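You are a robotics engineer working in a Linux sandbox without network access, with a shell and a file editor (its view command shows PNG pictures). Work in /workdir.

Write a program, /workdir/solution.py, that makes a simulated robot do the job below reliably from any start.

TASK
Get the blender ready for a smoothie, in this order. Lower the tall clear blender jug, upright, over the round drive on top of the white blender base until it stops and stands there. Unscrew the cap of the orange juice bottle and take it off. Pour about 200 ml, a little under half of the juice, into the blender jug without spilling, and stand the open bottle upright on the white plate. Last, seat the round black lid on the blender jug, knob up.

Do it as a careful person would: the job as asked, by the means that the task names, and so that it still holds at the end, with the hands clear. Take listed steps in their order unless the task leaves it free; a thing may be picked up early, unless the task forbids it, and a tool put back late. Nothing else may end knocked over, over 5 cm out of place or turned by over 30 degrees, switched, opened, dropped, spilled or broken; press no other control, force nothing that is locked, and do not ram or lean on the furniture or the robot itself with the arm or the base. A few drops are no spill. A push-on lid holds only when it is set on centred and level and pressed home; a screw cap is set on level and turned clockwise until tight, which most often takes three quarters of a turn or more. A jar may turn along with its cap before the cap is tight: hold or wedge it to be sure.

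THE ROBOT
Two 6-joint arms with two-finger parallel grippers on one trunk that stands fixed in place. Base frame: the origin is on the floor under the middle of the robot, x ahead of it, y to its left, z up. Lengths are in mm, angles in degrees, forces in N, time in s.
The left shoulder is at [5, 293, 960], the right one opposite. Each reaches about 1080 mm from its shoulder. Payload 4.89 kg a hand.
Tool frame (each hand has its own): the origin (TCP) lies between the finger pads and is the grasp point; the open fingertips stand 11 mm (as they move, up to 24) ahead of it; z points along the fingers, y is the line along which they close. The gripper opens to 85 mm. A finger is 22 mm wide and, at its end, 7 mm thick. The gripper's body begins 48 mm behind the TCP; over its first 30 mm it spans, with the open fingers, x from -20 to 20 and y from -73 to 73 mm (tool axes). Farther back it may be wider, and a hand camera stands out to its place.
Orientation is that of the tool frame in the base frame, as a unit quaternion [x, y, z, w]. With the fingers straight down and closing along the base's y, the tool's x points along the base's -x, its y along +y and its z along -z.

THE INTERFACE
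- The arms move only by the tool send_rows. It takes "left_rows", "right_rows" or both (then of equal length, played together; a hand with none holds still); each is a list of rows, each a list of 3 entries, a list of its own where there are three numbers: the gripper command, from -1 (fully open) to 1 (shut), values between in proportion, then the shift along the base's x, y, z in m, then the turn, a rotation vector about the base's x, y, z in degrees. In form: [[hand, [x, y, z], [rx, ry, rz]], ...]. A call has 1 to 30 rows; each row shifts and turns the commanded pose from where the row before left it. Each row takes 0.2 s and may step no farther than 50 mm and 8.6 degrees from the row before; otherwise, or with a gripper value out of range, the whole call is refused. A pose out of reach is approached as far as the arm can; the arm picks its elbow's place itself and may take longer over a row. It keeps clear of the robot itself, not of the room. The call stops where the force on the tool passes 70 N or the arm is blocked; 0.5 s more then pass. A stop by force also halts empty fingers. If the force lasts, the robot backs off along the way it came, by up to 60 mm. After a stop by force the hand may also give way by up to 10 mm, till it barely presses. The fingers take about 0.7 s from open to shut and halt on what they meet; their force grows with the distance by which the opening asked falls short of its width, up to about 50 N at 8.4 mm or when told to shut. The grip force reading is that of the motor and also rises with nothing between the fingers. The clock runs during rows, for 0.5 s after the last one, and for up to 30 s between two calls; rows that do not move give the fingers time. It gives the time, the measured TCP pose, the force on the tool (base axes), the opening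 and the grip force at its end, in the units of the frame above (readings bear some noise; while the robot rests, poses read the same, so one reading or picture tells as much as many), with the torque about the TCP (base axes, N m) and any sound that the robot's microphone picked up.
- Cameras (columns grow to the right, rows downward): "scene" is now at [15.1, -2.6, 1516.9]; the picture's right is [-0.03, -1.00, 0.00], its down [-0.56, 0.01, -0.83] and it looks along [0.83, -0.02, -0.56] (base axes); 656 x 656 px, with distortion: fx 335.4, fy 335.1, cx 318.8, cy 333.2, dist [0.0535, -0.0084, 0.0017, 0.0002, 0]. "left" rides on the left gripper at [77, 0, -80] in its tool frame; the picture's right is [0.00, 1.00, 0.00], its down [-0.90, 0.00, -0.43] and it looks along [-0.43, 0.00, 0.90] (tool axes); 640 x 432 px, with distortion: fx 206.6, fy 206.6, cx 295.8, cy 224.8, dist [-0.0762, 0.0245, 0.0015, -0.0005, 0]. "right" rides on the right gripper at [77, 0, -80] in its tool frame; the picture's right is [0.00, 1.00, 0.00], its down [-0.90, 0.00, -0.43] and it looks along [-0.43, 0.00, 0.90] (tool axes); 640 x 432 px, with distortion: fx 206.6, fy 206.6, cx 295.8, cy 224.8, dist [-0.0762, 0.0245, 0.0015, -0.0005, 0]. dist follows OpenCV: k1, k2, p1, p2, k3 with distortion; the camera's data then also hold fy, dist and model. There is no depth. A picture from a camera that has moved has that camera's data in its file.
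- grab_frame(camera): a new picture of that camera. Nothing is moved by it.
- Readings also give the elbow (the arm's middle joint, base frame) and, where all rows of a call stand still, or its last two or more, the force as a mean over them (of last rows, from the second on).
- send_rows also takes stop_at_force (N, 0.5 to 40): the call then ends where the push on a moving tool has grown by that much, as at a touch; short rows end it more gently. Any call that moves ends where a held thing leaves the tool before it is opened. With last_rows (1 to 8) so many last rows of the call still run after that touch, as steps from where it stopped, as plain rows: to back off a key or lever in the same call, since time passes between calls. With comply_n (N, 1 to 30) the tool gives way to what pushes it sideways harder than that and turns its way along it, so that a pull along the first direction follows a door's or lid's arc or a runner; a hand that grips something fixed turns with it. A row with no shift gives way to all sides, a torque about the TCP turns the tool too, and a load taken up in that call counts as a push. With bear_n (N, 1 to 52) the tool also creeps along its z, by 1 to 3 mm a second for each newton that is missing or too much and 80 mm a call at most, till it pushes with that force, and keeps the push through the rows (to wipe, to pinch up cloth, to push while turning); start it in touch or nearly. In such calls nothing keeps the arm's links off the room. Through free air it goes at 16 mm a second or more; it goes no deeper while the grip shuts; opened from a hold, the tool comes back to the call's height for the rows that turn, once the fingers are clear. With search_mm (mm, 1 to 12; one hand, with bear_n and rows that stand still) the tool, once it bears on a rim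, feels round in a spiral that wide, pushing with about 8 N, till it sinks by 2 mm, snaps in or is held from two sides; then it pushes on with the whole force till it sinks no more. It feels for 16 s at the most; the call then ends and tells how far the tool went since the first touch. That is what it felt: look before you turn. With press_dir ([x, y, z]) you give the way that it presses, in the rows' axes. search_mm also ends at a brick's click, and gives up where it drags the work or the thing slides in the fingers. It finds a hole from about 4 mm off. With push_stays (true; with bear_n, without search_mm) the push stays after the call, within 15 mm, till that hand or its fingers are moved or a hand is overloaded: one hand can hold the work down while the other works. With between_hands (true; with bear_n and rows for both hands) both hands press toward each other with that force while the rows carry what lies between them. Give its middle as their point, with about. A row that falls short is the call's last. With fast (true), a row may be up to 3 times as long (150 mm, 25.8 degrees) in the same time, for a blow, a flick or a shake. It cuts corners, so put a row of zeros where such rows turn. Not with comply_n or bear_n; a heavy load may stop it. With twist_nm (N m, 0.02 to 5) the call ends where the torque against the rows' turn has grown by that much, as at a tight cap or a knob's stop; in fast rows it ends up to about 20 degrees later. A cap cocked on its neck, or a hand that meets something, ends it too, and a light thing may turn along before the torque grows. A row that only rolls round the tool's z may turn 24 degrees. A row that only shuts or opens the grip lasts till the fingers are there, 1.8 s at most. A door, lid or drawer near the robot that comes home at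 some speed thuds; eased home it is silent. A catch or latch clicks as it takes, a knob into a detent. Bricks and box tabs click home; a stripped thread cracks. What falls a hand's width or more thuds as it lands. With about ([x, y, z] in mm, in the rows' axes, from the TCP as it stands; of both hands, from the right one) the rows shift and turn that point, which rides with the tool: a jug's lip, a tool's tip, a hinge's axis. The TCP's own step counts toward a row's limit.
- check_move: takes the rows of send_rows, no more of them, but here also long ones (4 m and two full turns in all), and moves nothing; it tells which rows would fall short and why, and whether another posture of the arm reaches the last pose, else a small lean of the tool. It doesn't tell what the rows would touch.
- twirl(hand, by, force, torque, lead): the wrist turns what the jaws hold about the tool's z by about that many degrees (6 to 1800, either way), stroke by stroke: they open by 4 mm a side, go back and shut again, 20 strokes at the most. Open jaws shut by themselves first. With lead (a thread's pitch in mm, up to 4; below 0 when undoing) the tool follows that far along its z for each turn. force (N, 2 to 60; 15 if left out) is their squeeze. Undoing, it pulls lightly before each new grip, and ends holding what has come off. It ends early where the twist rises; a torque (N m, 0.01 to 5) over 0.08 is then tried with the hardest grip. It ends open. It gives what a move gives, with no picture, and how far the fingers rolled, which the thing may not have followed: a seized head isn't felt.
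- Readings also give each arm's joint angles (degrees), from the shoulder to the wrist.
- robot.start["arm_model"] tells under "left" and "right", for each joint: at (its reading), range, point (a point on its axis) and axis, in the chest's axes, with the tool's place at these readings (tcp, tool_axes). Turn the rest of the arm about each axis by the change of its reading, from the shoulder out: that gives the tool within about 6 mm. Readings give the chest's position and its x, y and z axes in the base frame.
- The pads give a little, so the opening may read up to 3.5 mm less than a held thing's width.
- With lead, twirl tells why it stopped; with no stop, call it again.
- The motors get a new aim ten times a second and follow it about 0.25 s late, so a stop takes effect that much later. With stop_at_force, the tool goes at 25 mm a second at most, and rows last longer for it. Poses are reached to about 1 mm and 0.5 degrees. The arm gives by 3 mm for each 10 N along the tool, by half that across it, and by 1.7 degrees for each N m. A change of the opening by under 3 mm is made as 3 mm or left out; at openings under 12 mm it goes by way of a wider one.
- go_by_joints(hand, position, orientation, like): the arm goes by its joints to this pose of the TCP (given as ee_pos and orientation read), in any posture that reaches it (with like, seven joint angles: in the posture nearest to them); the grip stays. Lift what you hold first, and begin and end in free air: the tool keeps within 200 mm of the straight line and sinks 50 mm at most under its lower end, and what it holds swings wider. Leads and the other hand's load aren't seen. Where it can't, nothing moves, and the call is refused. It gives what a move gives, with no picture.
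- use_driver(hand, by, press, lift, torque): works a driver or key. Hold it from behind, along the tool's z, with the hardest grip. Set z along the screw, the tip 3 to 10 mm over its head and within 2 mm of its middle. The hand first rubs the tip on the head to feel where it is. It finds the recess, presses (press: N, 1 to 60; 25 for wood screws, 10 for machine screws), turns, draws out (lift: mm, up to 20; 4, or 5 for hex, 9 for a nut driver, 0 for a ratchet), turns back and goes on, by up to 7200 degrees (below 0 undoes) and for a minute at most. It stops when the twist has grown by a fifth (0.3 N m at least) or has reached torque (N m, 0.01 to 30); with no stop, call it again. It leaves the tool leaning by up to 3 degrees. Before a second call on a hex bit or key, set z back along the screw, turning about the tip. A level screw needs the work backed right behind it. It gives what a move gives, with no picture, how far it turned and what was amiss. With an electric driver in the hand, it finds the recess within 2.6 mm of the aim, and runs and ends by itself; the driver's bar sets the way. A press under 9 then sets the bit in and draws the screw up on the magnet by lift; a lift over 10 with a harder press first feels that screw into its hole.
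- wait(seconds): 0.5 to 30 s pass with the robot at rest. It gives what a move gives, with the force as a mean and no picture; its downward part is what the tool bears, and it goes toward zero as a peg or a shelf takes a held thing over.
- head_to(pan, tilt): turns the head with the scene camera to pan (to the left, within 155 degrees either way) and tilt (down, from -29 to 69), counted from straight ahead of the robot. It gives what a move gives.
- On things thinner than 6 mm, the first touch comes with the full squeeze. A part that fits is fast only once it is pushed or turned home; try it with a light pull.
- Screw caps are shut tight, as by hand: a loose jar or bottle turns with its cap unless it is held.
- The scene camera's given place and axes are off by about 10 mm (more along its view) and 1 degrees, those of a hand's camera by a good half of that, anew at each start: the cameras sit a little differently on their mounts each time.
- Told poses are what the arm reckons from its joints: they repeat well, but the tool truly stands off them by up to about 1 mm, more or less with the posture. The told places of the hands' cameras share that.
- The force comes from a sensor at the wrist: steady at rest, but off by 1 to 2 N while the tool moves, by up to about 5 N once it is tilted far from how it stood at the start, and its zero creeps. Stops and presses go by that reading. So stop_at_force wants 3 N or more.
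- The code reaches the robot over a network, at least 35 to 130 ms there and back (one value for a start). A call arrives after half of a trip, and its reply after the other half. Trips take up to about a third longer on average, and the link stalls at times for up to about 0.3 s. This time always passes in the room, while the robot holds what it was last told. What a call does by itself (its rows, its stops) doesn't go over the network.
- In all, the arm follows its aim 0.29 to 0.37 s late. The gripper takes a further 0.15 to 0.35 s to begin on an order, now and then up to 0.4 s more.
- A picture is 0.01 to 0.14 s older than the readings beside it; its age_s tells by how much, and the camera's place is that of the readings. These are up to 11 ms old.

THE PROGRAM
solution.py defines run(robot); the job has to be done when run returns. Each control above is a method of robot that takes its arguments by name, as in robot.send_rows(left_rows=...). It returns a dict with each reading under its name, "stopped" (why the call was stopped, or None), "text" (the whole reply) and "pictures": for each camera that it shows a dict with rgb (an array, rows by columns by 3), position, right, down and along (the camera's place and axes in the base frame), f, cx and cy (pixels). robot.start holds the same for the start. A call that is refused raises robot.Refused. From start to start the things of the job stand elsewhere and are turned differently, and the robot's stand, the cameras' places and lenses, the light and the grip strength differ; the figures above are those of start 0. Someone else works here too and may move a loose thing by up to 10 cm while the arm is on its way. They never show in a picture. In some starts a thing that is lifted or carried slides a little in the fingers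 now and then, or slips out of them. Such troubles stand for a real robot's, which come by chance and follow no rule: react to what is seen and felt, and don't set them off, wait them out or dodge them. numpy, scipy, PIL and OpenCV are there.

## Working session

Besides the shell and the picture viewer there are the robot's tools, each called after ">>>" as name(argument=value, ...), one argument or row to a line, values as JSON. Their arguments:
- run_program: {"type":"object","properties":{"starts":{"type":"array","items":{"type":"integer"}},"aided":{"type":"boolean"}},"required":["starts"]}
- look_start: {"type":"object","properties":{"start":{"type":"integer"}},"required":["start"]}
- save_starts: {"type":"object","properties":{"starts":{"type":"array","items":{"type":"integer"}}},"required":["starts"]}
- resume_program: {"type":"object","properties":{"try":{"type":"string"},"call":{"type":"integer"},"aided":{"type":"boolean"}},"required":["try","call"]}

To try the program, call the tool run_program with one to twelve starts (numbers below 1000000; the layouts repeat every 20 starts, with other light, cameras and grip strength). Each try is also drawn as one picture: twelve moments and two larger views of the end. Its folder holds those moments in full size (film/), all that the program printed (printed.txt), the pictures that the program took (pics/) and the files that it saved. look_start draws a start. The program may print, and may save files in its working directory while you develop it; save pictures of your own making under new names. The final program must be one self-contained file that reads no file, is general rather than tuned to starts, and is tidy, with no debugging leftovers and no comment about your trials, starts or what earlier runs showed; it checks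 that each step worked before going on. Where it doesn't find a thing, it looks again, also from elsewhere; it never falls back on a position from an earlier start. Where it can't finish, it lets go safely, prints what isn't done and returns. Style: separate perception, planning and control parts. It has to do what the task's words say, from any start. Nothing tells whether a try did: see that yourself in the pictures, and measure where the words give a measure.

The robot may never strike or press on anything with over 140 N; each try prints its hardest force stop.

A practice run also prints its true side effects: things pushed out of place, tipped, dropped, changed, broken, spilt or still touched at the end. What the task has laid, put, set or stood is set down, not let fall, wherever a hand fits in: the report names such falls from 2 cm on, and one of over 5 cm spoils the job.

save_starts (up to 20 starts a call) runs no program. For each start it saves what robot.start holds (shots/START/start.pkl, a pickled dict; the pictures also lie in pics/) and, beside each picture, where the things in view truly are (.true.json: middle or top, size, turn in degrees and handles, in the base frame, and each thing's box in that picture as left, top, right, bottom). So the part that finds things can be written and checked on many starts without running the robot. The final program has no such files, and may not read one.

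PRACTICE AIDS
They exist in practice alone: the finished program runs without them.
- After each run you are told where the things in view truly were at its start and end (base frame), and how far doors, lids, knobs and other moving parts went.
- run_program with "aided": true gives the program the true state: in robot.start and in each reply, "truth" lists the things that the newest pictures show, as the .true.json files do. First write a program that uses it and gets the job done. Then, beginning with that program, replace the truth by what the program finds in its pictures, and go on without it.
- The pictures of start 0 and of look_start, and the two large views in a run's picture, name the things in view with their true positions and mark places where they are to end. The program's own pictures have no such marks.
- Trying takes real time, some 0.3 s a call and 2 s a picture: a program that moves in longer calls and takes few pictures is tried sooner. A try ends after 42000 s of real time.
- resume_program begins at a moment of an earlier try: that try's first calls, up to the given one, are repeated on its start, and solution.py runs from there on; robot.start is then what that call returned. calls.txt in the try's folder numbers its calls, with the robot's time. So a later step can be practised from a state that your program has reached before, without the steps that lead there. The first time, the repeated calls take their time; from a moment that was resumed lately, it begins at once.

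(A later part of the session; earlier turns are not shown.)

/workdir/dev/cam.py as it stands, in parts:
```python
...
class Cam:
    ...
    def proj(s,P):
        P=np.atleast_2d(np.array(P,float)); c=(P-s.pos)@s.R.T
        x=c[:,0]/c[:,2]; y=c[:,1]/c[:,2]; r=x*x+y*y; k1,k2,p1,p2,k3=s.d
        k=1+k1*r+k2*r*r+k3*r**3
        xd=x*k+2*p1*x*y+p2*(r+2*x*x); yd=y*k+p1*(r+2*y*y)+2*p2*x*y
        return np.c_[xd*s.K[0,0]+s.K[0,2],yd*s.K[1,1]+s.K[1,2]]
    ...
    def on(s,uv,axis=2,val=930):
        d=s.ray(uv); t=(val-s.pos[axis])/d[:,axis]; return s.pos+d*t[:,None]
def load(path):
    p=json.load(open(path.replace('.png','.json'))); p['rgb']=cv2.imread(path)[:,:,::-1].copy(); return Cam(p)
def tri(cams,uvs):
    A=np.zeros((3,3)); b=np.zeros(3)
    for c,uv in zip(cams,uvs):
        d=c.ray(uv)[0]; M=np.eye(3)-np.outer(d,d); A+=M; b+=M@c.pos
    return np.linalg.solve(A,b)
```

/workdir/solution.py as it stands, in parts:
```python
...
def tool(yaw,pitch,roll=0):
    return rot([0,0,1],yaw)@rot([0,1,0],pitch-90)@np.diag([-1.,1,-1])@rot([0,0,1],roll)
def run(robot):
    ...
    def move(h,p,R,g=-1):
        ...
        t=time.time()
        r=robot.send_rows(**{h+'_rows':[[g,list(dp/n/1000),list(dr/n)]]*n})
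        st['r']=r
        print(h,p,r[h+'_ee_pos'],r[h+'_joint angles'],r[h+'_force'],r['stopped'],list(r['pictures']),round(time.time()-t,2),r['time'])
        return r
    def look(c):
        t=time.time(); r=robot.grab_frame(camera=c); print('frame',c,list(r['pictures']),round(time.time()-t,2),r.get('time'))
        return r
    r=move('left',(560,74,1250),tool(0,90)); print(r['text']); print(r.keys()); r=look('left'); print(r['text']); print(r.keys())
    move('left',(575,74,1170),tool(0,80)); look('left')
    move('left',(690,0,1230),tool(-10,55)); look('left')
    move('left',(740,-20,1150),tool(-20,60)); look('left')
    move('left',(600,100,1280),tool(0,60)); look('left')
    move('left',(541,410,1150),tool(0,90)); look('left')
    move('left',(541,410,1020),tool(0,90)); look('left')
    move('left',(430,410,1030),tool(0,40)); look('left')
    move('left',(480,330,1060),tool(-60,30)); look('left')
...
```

View /workdir/runs/002_start1/film.png

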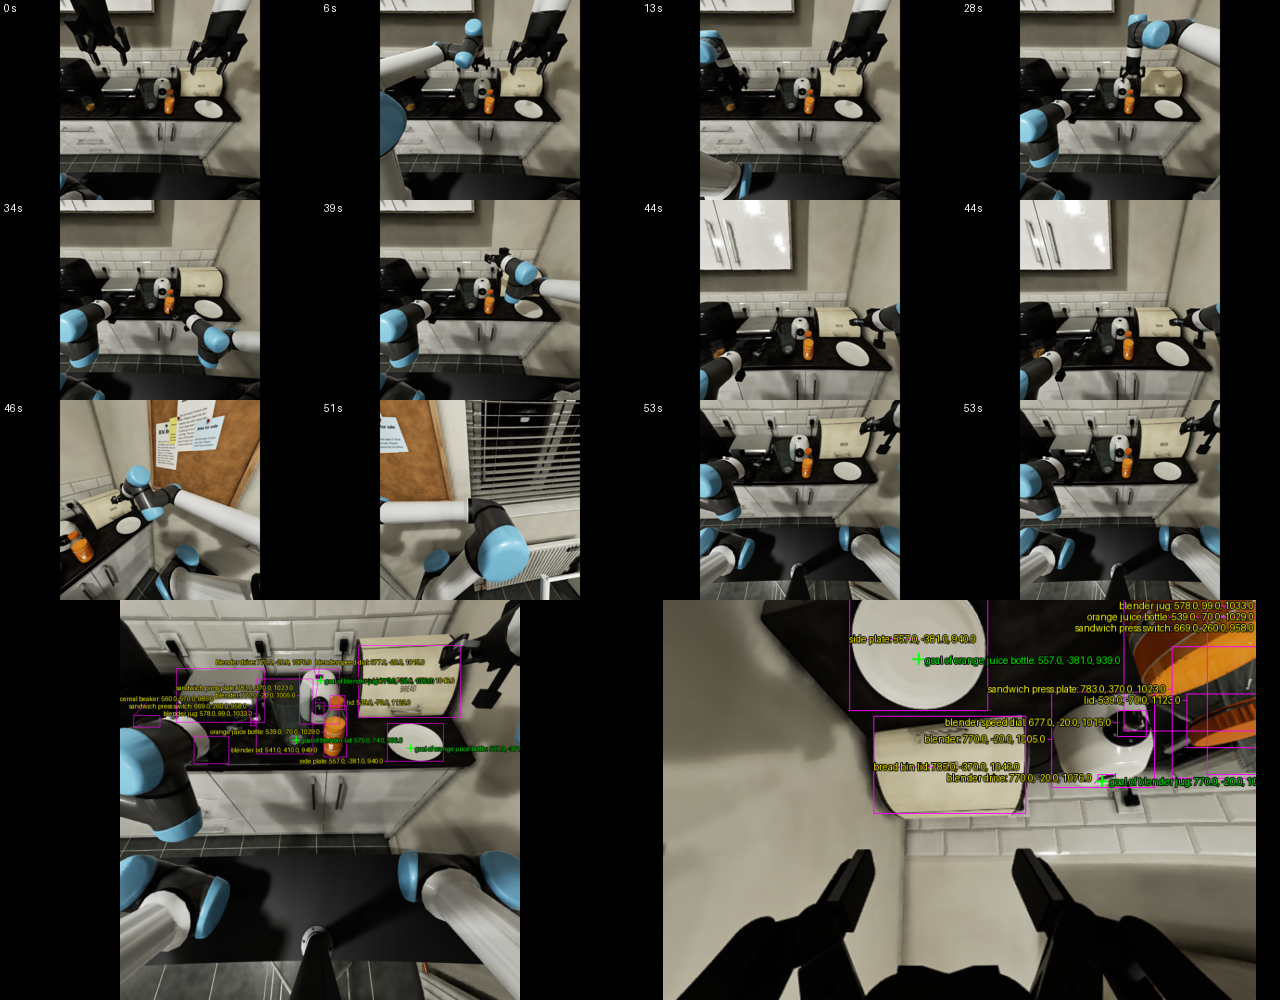

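```bash
cd /workdir; cat > dev/mont.py <<'E'
import sys,cv2,numpy as np,os
# mont.py out cols [gamma] files...
out,cols=sys.argv[1],int(sys.argv[2]); g=float(sys.argv[3]); fs=sys.argv[4:]
ims=[]
for f in fs:
    im=cv2.imread(f); im=(255*(im/255.)**g).astype(np.uint8)
    cv2.putText(im,'/'.join(f.split('/')[-3:]).replace('pics/','')[-28:],(5,18),0,.5,(0,255,255),1); ims.append(im)
H=max(i.shape[0] for i in ims); W=max(i.shape[1] for i in ims)
ims=[cv2.copyMakeBorder(i,0,H-i.shape[0],0,W-i.shape[1],0) for i in ims]
while len(ims)%cols: ims.append(ims[0]*0)
cv2.imwrite(out,np.vstack([np.hstack(ims[i:i+cols]) for i in range(0,len(ims),cols)]))
E
P=runs/002_start1/pics; python3 dev/mont.py view/a.png 2 0.7 $P/00[2479]_left.png $P/01[46]_left.png;  python3 dev/mont.py view/b.png 2 0.7 $P/018_left.png $P/02[13]_left.png $P/028_right.png $P/03[38]_right.png; python3 dev/mont.py view/c.png 2 1 $P/04[359]_scene.png $P/051_scene.png
```

```text
(no output)
```

View /workdir/view/a.png

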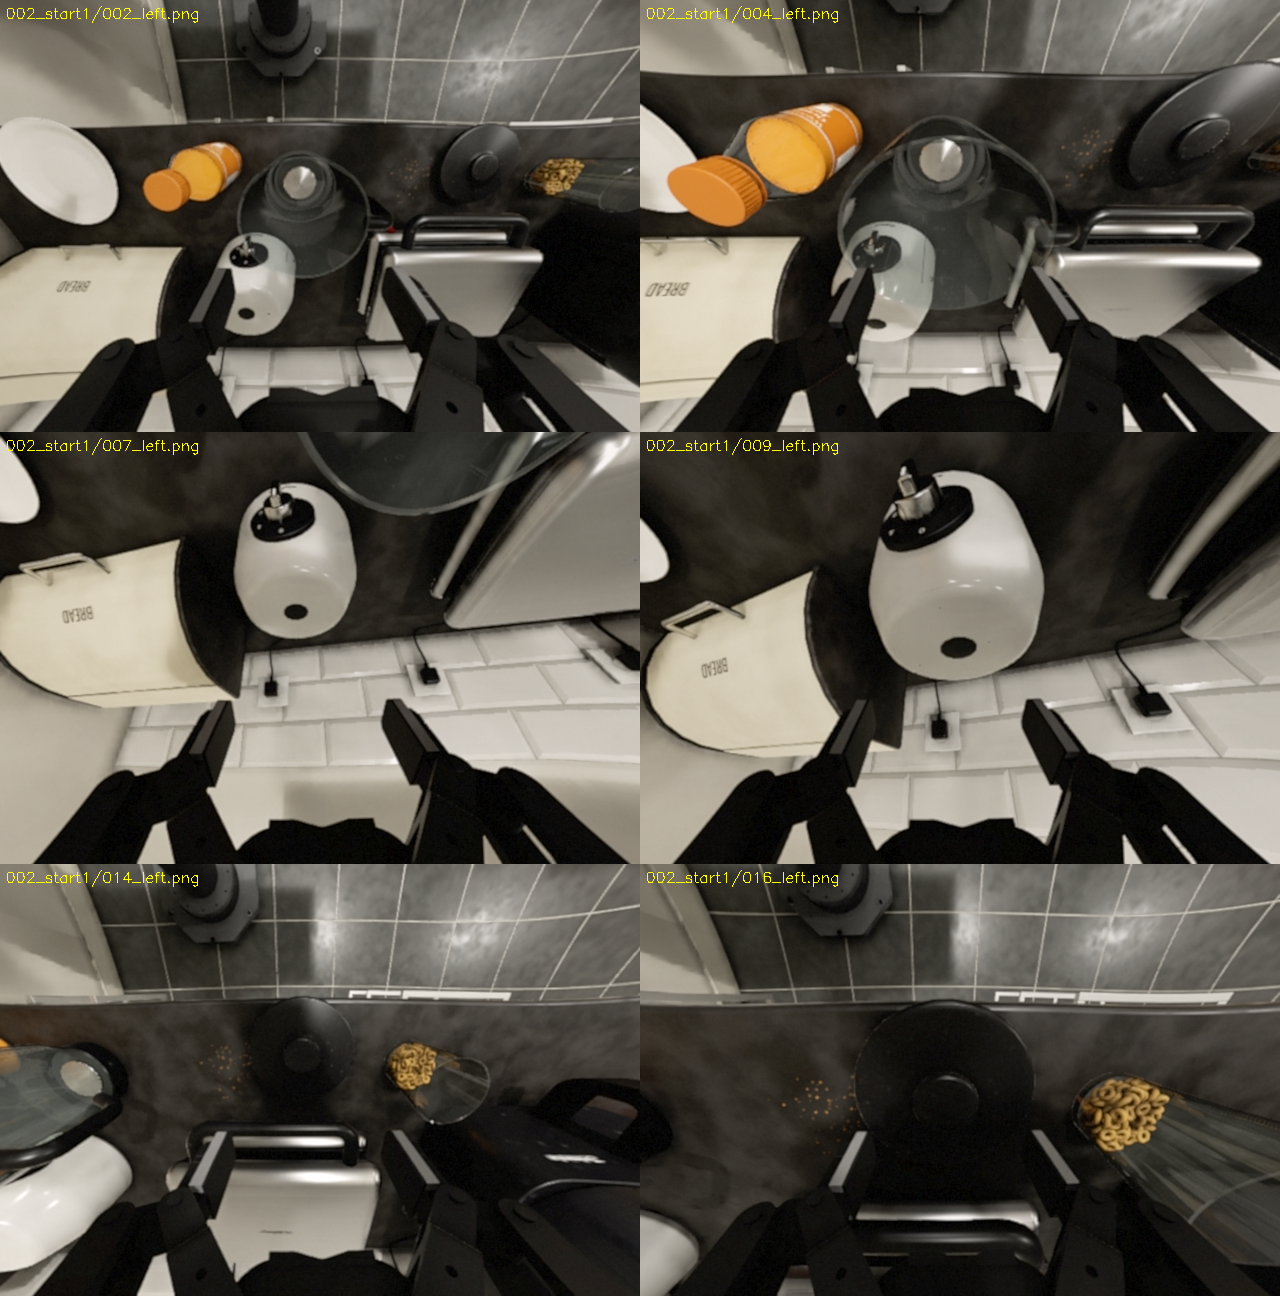

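View /workdir/view/b.png

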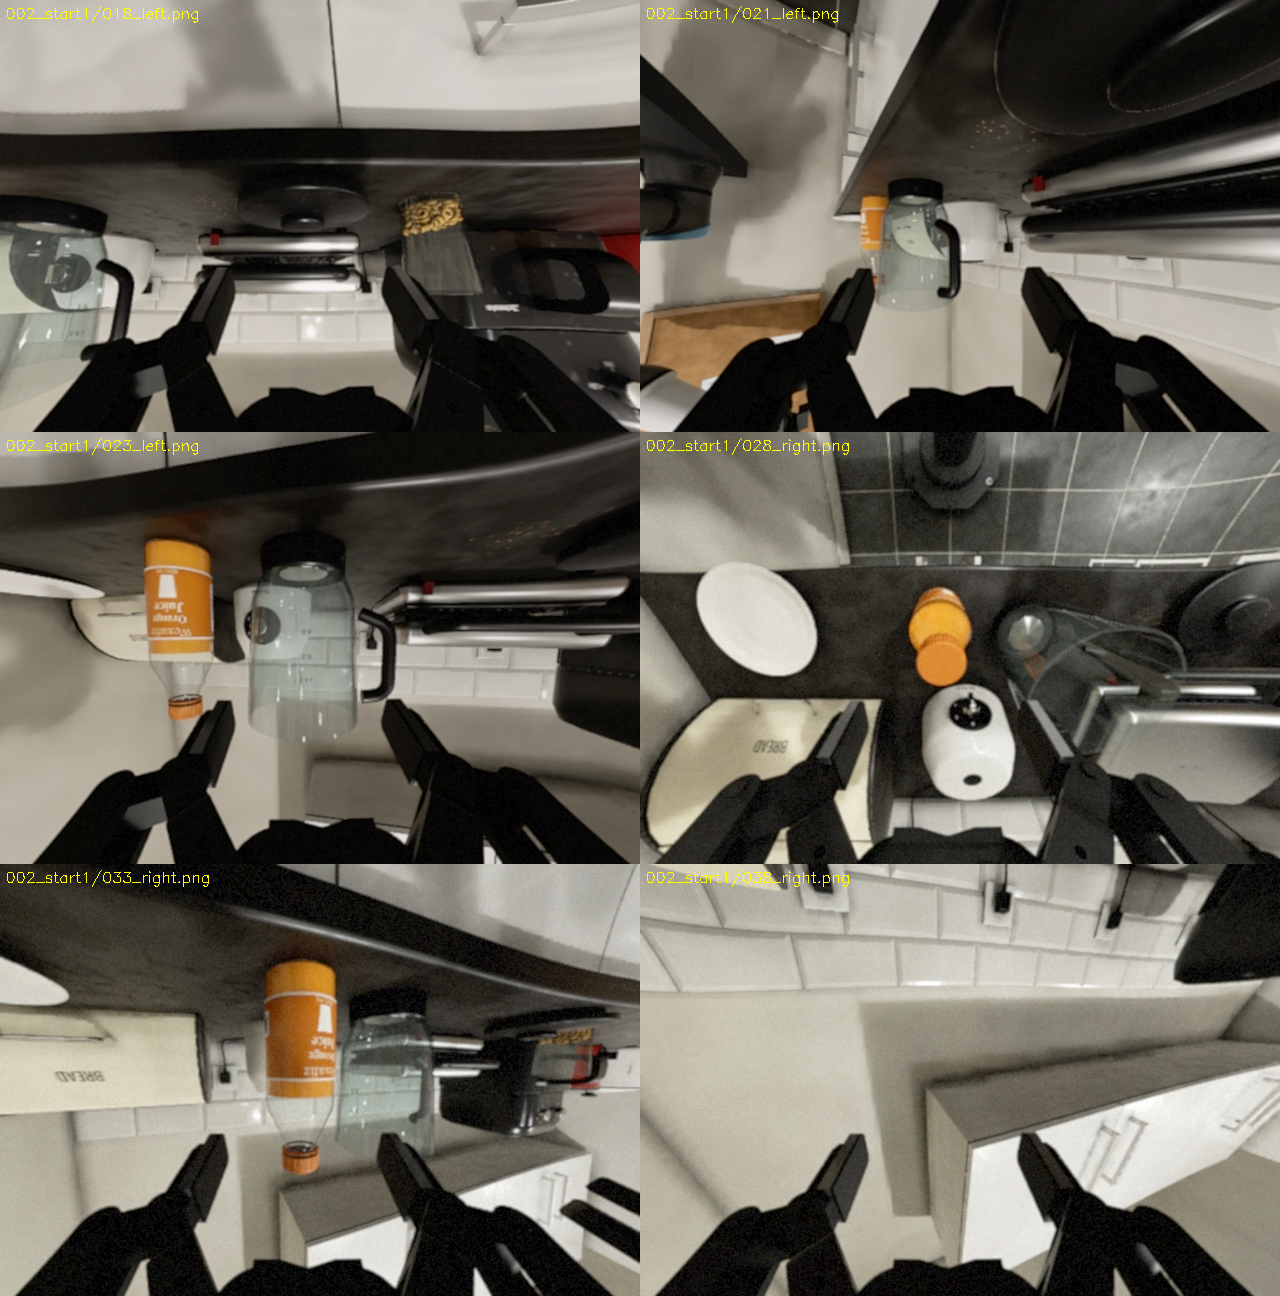

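View /workdir/view/c.png

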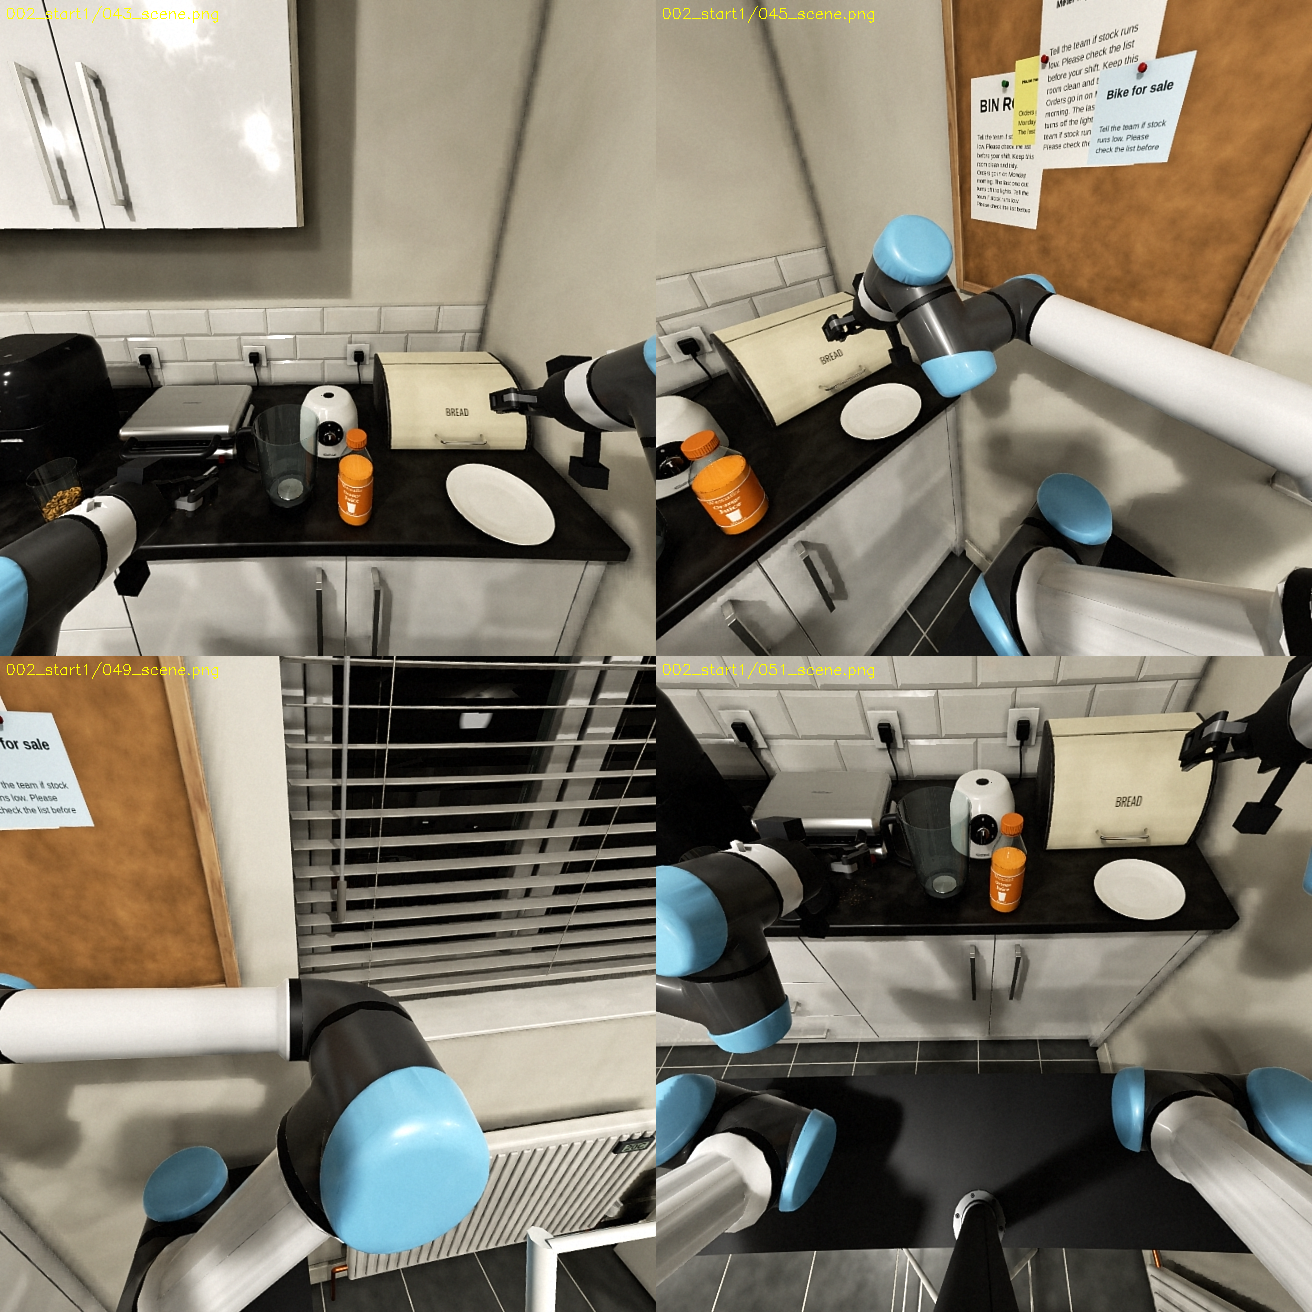

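```bash
cd /workdir; python3 - <<'E'
s=open('solution.py').read()
s=s[:s.index("    r=move('left',(560,74,1250)")]+'''
    for pan,tilt in [(155,30),(100,30),(-155,30),(155,65),(50,20)]:
        r=robot.head_to(pan=pan,tilt=tilt); look('scene')
    robot.head_to(pan=0,tilt=35)
    move('left',(330,200,1346),tool(0,110)); look('left')
    move('left',(400,200,1300),tool(0,135)); look('left')
    move('left',(400,400,1300),tool(0,135)); look('left')
    move('right',(400,-150,1300),tool(0,135)); look('right')
'''
open('solution.py','w').write(s)
E
cd dev; python3 - <<'E'
from cam import *
np.set_printoptions(precision=0,suppress=True)
P='../runs/002_start1/pics/'
a=load(P+'038_right.png'); b=load(P+'033_right.png'); c=load(P+'043_scene.png'); d=load(P+'023_left.png')
print('cupboard corner',tri([a,b,c],[(971-640,1145-864),(303,1243-864),(301,227)]))
print('cupboard back',tri([a,b],[(926-640,1086-864),(282,1189-864)]))
e=load(P+'051_scene.png'); f=load(P+'045_scene.png')
print('board corner',f.on([(958-656,293)],1,-560))
print('wall floor',e.on([(1098-656,1045-656)],2,0), c.on([(631,552),(527,449),(389,449)]))
g=load(P+'028_right.png'); print(g.on([(846-640,565-432),(822-640,440-432)],2,0))
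E
```

```text
cupboard corner [ 819.   55. 1524.]
cupboard back [1135.   79. 1538.]
board corner [[ 434. -560. 1251.]]
wall floor [[ 519. -618.    0.]] [[ 463. -605.  930.]
 [ 742. -590.  930.]
 [ 733. -200.  930.]]
[[ 481. -592.    0.]
 [ -76. -614.    0.]]
```

>>> run_program(
  starts=[1],
  aided=true,
)

```text
start 1: the program ran to its end; ended at 25 s after 19 calls; force stops 0; side effects: none; picture: runs/003_start1/film.png
truly, at the start (base frame, mm): blender jug middle [578.0, 99.0, 1033.0], turned 84.0 degrees; blender middle [770.0, -20.0, 1005.0], turned -90.0 degrees; orange juice bottle middle [539.0, -70.0, 1029.0], turned -109.0 degrees; side plate middle [557.0, -381.0, 940.0], turned 80.0 degrees; blender lid middle [541.0, 410.0, 949.0], turned -113.0 degrees; lid middle [539.0, -70.0, 1123.0], turned -109.0 degrees
truly, at the end (base frame, mm): blender jug middle [578.0, 99.0, 1033.0], turned 84.0 degrees; blender middle [770.0, -20.0, 1005.0], turned -90.0 degrees; orange juice bottle middle [539.0, -70.0, 1029.0], turned -109.0 degrees; side plate middle [557.0, -381.0, 940.0], turned 80.0 degrees; blender lid middle [541.0, 410.0, 949.0], turned -113.0 degrees; lid middle [539.0, -70.0, 1123.0], turned -109.0 degrees; cereal beaker middle [560.0, 570.0, 985.0], turned 90.0 degrees; air fryer timer dial middle [618.0, 725.0, 1160.0], turned to 0.0 degrees (shut 0.0, open 270.0); blender speed dial middle [677.0, -20.0, 1015.0], turned to 0.0 degrees (shut 0.0, open 120.0)
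truly, parts that move: sandwich press switch turns from -7 (shut) to 7 (open) degrees: -7 at the start, -7 to -7 on the way, -7 at the end; air fryer timer dial turns from 0 (shut) to 270 (open) degrees: 0 at the start, 0 to 0 on the way, 0 at the end; blender speed dial turns from 0 (shut) to 120 (open) degrees: 0 at the start, 0 to 0 on the way, 0 at the end
['Refused', 'start']
frame scene ['scene'] 1.85 None
frame scene ['scene'] 1.24 None
frame scene ['scene'] 1.02 None
frame scene ['scene'] 0.85 None
frame scene ['scene'] 0.9 None
left (330, 200, 1346) [330.0, 199.5, 1346.4] [13.0, -3.3, 0.0, 58.6, 36.0, 85.4, 12.2] [-0.9, -0.6, 0.2] None [] 1.8 19.0
frame left ['left'] 0.64 None
left (400, 200, 1300) [400.6, 200.2, 1300.0] [9.4, 16.2, 0.0, 47.6, 19.1, 83.6, 6.3] [-2.3, 0.0, -0.1] None [] 2.13 20.8
frame left ['left'] 0.67 None
left (400, 400, 1300) [398.7, 399.9, 1299.5] [-13.0, 8.6, 0.0, 57.3, 21.5, 99.1, -8.9] [-2.0, 0.2, -0.7] None [] 2.66 22.9
frame left ['left'] 0.94 None
right (400, -150, 1300) [400.0, -150.6, 1300.1] [14.4, 19.4, 0.0, 43.2, 18.7, 79.8, 10.1] [0.1, 2.2, 0.9] None [] 3.15 25.3
frame right ['right'] 0.69 None
```

```bash
cd /workdir; P=runs/003_start1/pics; ls $P | grep png; python3 dev/mont.py view/a.png 2 0.8 $(ls $P/*_scene.png | sed -n '2p;3p;4p;5p') $(ls $P/*_left.png | sed -n '3p;4p')
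```

```text
000_left.png
000_right.png
000_scene.png
002_scene.png
004_scene.png
006_scene.png
008_scene.png
010_scene.png
013_left.png
015_left.png
018_left.png
020_right.png
```

View /workdir/view/a.png

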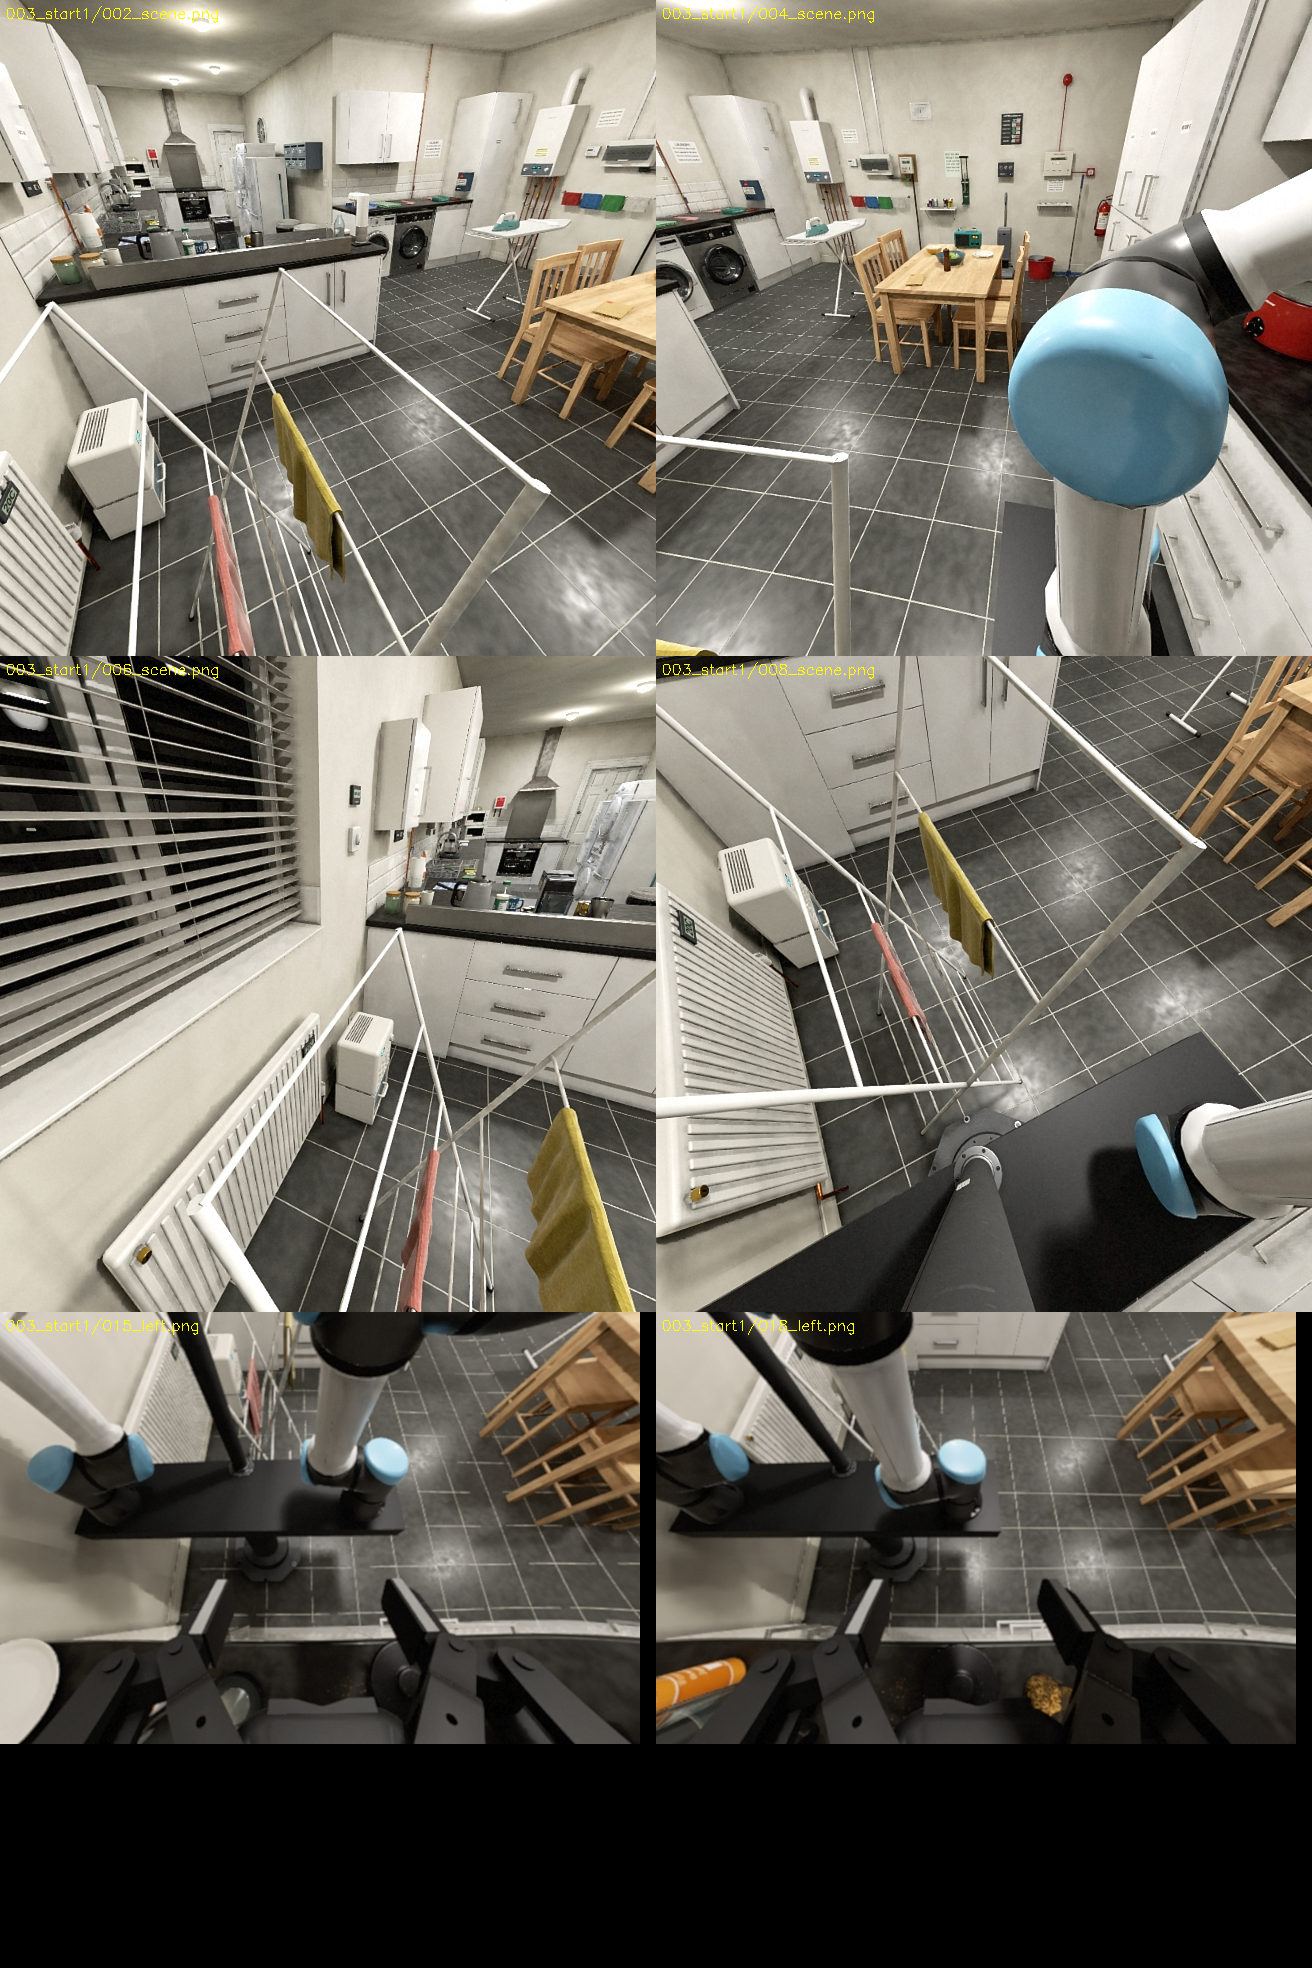

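```bash
cd /workdir/dev; python3 - <<'E'
from cam import *
np.set_printoptions(precision=0,suppress=True)
P='../runs/003_start1/pics/'
a=load(P+'002_scene.png'); b=load(P+'004_scene.png'); c=load(P+'006_scene.png'); d=load(P+'008_scene.png')
print('feet',d.on([(1021-656,1082-656),(921-656,1134-656),(879-656,1016-656)],2,0), c.on([(360,1220-656),(492,1290-656)],2,0), a.on([(191,620),(311,555)],2,0))
for x in (-200,-240,-280): print(x,a.on([(543,486)],0,x),b.on([(840-656,458)],0,x),c.on([(197,1208-656)],0,x))
print(tri([a,b,d],[(543,486),(184,458),(1200-656,844-656)]))
E
cd ..; python3 - <<'E'
import cv2,numpy as np
P='runs/002_start1/pics/'
def cr(f,x0,y0,x1,y1,s,g=.6):
    im=cv2.imread(P+f)[y0:y1,x0:x1]; im=cv2.resize(im,None,fx=s,fy=s,interpolation=cv2.INTER_CUBIC); return (255*(im/255.)**g).astype(np.uint8)
a=cr('023_left.png',130,85,430,325,3)[::-1,::-1]; b=cr('004_left.png',170,90,470,330,3)
c=cr('018_left.png',230,150,380,240,6,.45)[::-1,::-1]; d=cr('016_left.png',155,120,455,300,3,.45)
cv2.imwrite('view/a.png',np.vstack([np.hstack([a,b]),np.hstack([c,d])]))
E
```

```text
feet [[-246.  312.    0.]
 [-243. -183.    0.]
 [-839. -185.    0.]] [[-858. -169.    0.]
 [-865.  327.    0.]] [[-832. -177.    0.]
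 [-826.  312.    0.]]
-200 [[-200.  116. 1452.]] [[-200.  204. 1374.]] [[-200.  -83. 1450.]]
-240 [[-240.  255. 1311.]] [[-240.  247. 1312.]] [[-240. -158. 1304.]]
-280 [[-280.  395. 1170.]] [[-280.  289. 1250.]] [[-280. -233. 1159.]]
[-239.  243. 1320.]
```

View /workdir/view/a.png

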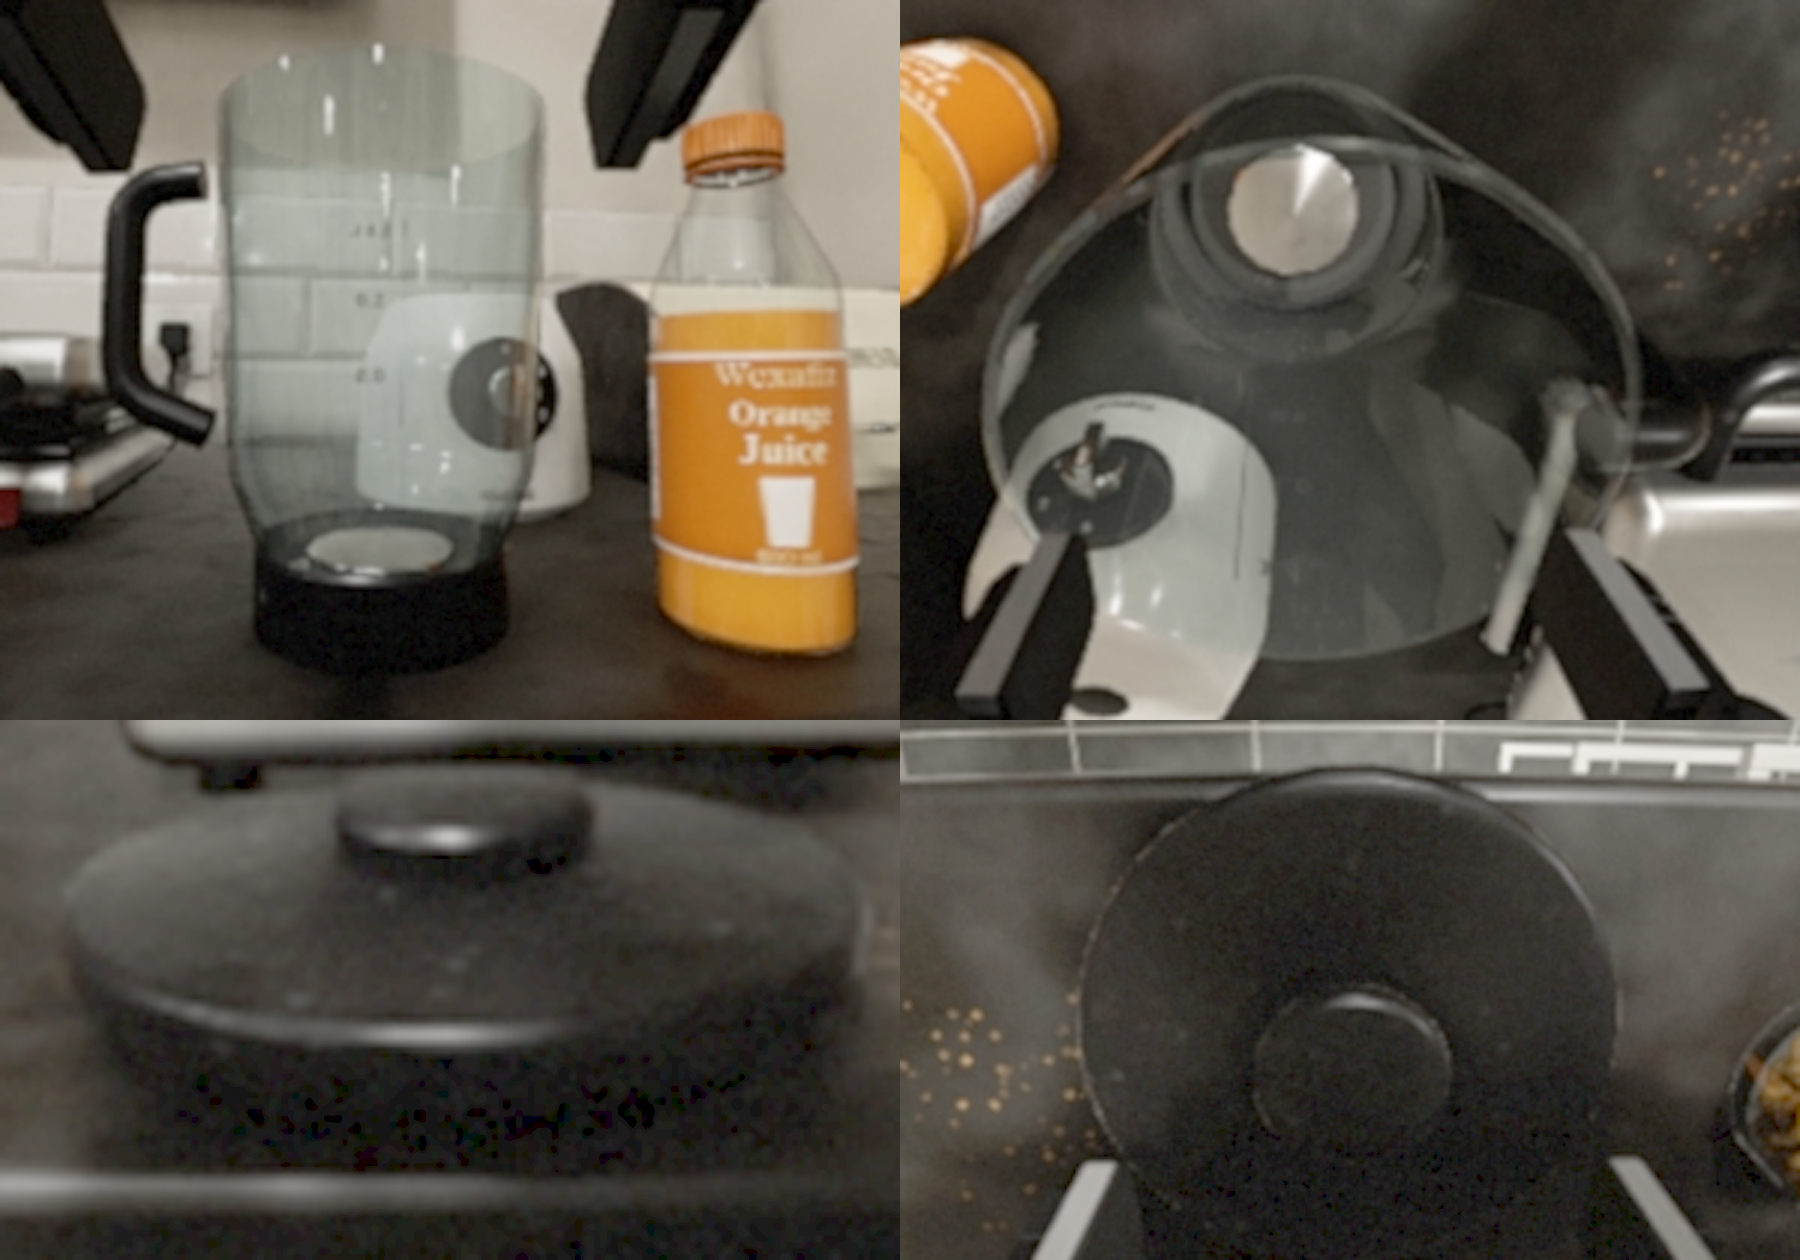

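```bash
cd /workdir/dev; cat > ov.py <<'E'
from cam import *
def circ(c,r,z,n=90):
    t=np.linspace(0,2*np.pi,n); return np.c_[c[0]+r*np.cos(t),c[1]+r*np.sin(t),np.full(n,z)]
def panel(cam,curves,size=600,g=.55,pad=15,box=None):
    uv=np.vstack([cam.proj(c) for c in curves]); lo=uv.min(0)-pad; hi=uv.max(0)+pad
    m=(lo+hi)/2; h=(hi-lo).max()/2
    if box: m=np.array(box[:2],float); h=box[2]
    s=size/(2*h); M=np.array([[s,0,size/2-s*m[0]],[0,s,size/2-s*m[1]]])
    im=cv2.warpAffine(cam.rgb[:,:,::-1].copy(),M,(size,size),flags=cv2.INTER_CUBIC); im=(255*(im/255.)**g).astype(np.uint8)
    for c in curves:
        for p in cam.proj(c)@M[:,:2].T+M[:,2]:
            if np.all(np.abs(p)<1e4): cv2.circle(im,(int(p[0]*16),int(p[1]*16)),16,(0,255,0),-1,cv2.LINE_AA,4)
    return im
def sheet(ims,cols,out):
    ims=list(ims)
    while len(ims)%cols: ims.append(ims[0]*0)
    cv2.imwrite(out,np.vstack([np.hstack(ims[i:i+cols]) for i in range(0,len(ims),cols)]))
E
python3 - <<'E'
from ov import *
P='../runs/002_start1/pics/'
J=(575,74); B=(770,-20); Ld=(541,410); Bo=(539,-70)
jug=[circ(J,62,1135,50),circ(J,48,930,40),circ(J,48,960,40),circ(J,25,962,25)]
lid=[circ(Ld,72,950,50),circ(Ld,22,969,25)]
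base=[circ(B,13,1080,12),circ(B,55,1080,30),circ(B,75,940,40)]
bot=[circ(Bo,36,935,30),circ(Bo,36,1070,30),circ(Bo,20,1131,20),circ(Bo,20,1115,20)]
L=lambda f:load(P+f+'.png')
sheet([panel(L('004_left'),jug),panel(L('023_left'),jug),panel(L('002_left'),jug),panel(L('016_left'),lid),panel(L('018_left'),lid,g=.45),panel(L('009_left'),base),panel(L('023_left'),bot),panel(L('033_right'),bot),panel(L('028_right'),bot)],3,'../view/a.png')
E
```

```text
(no output)
```

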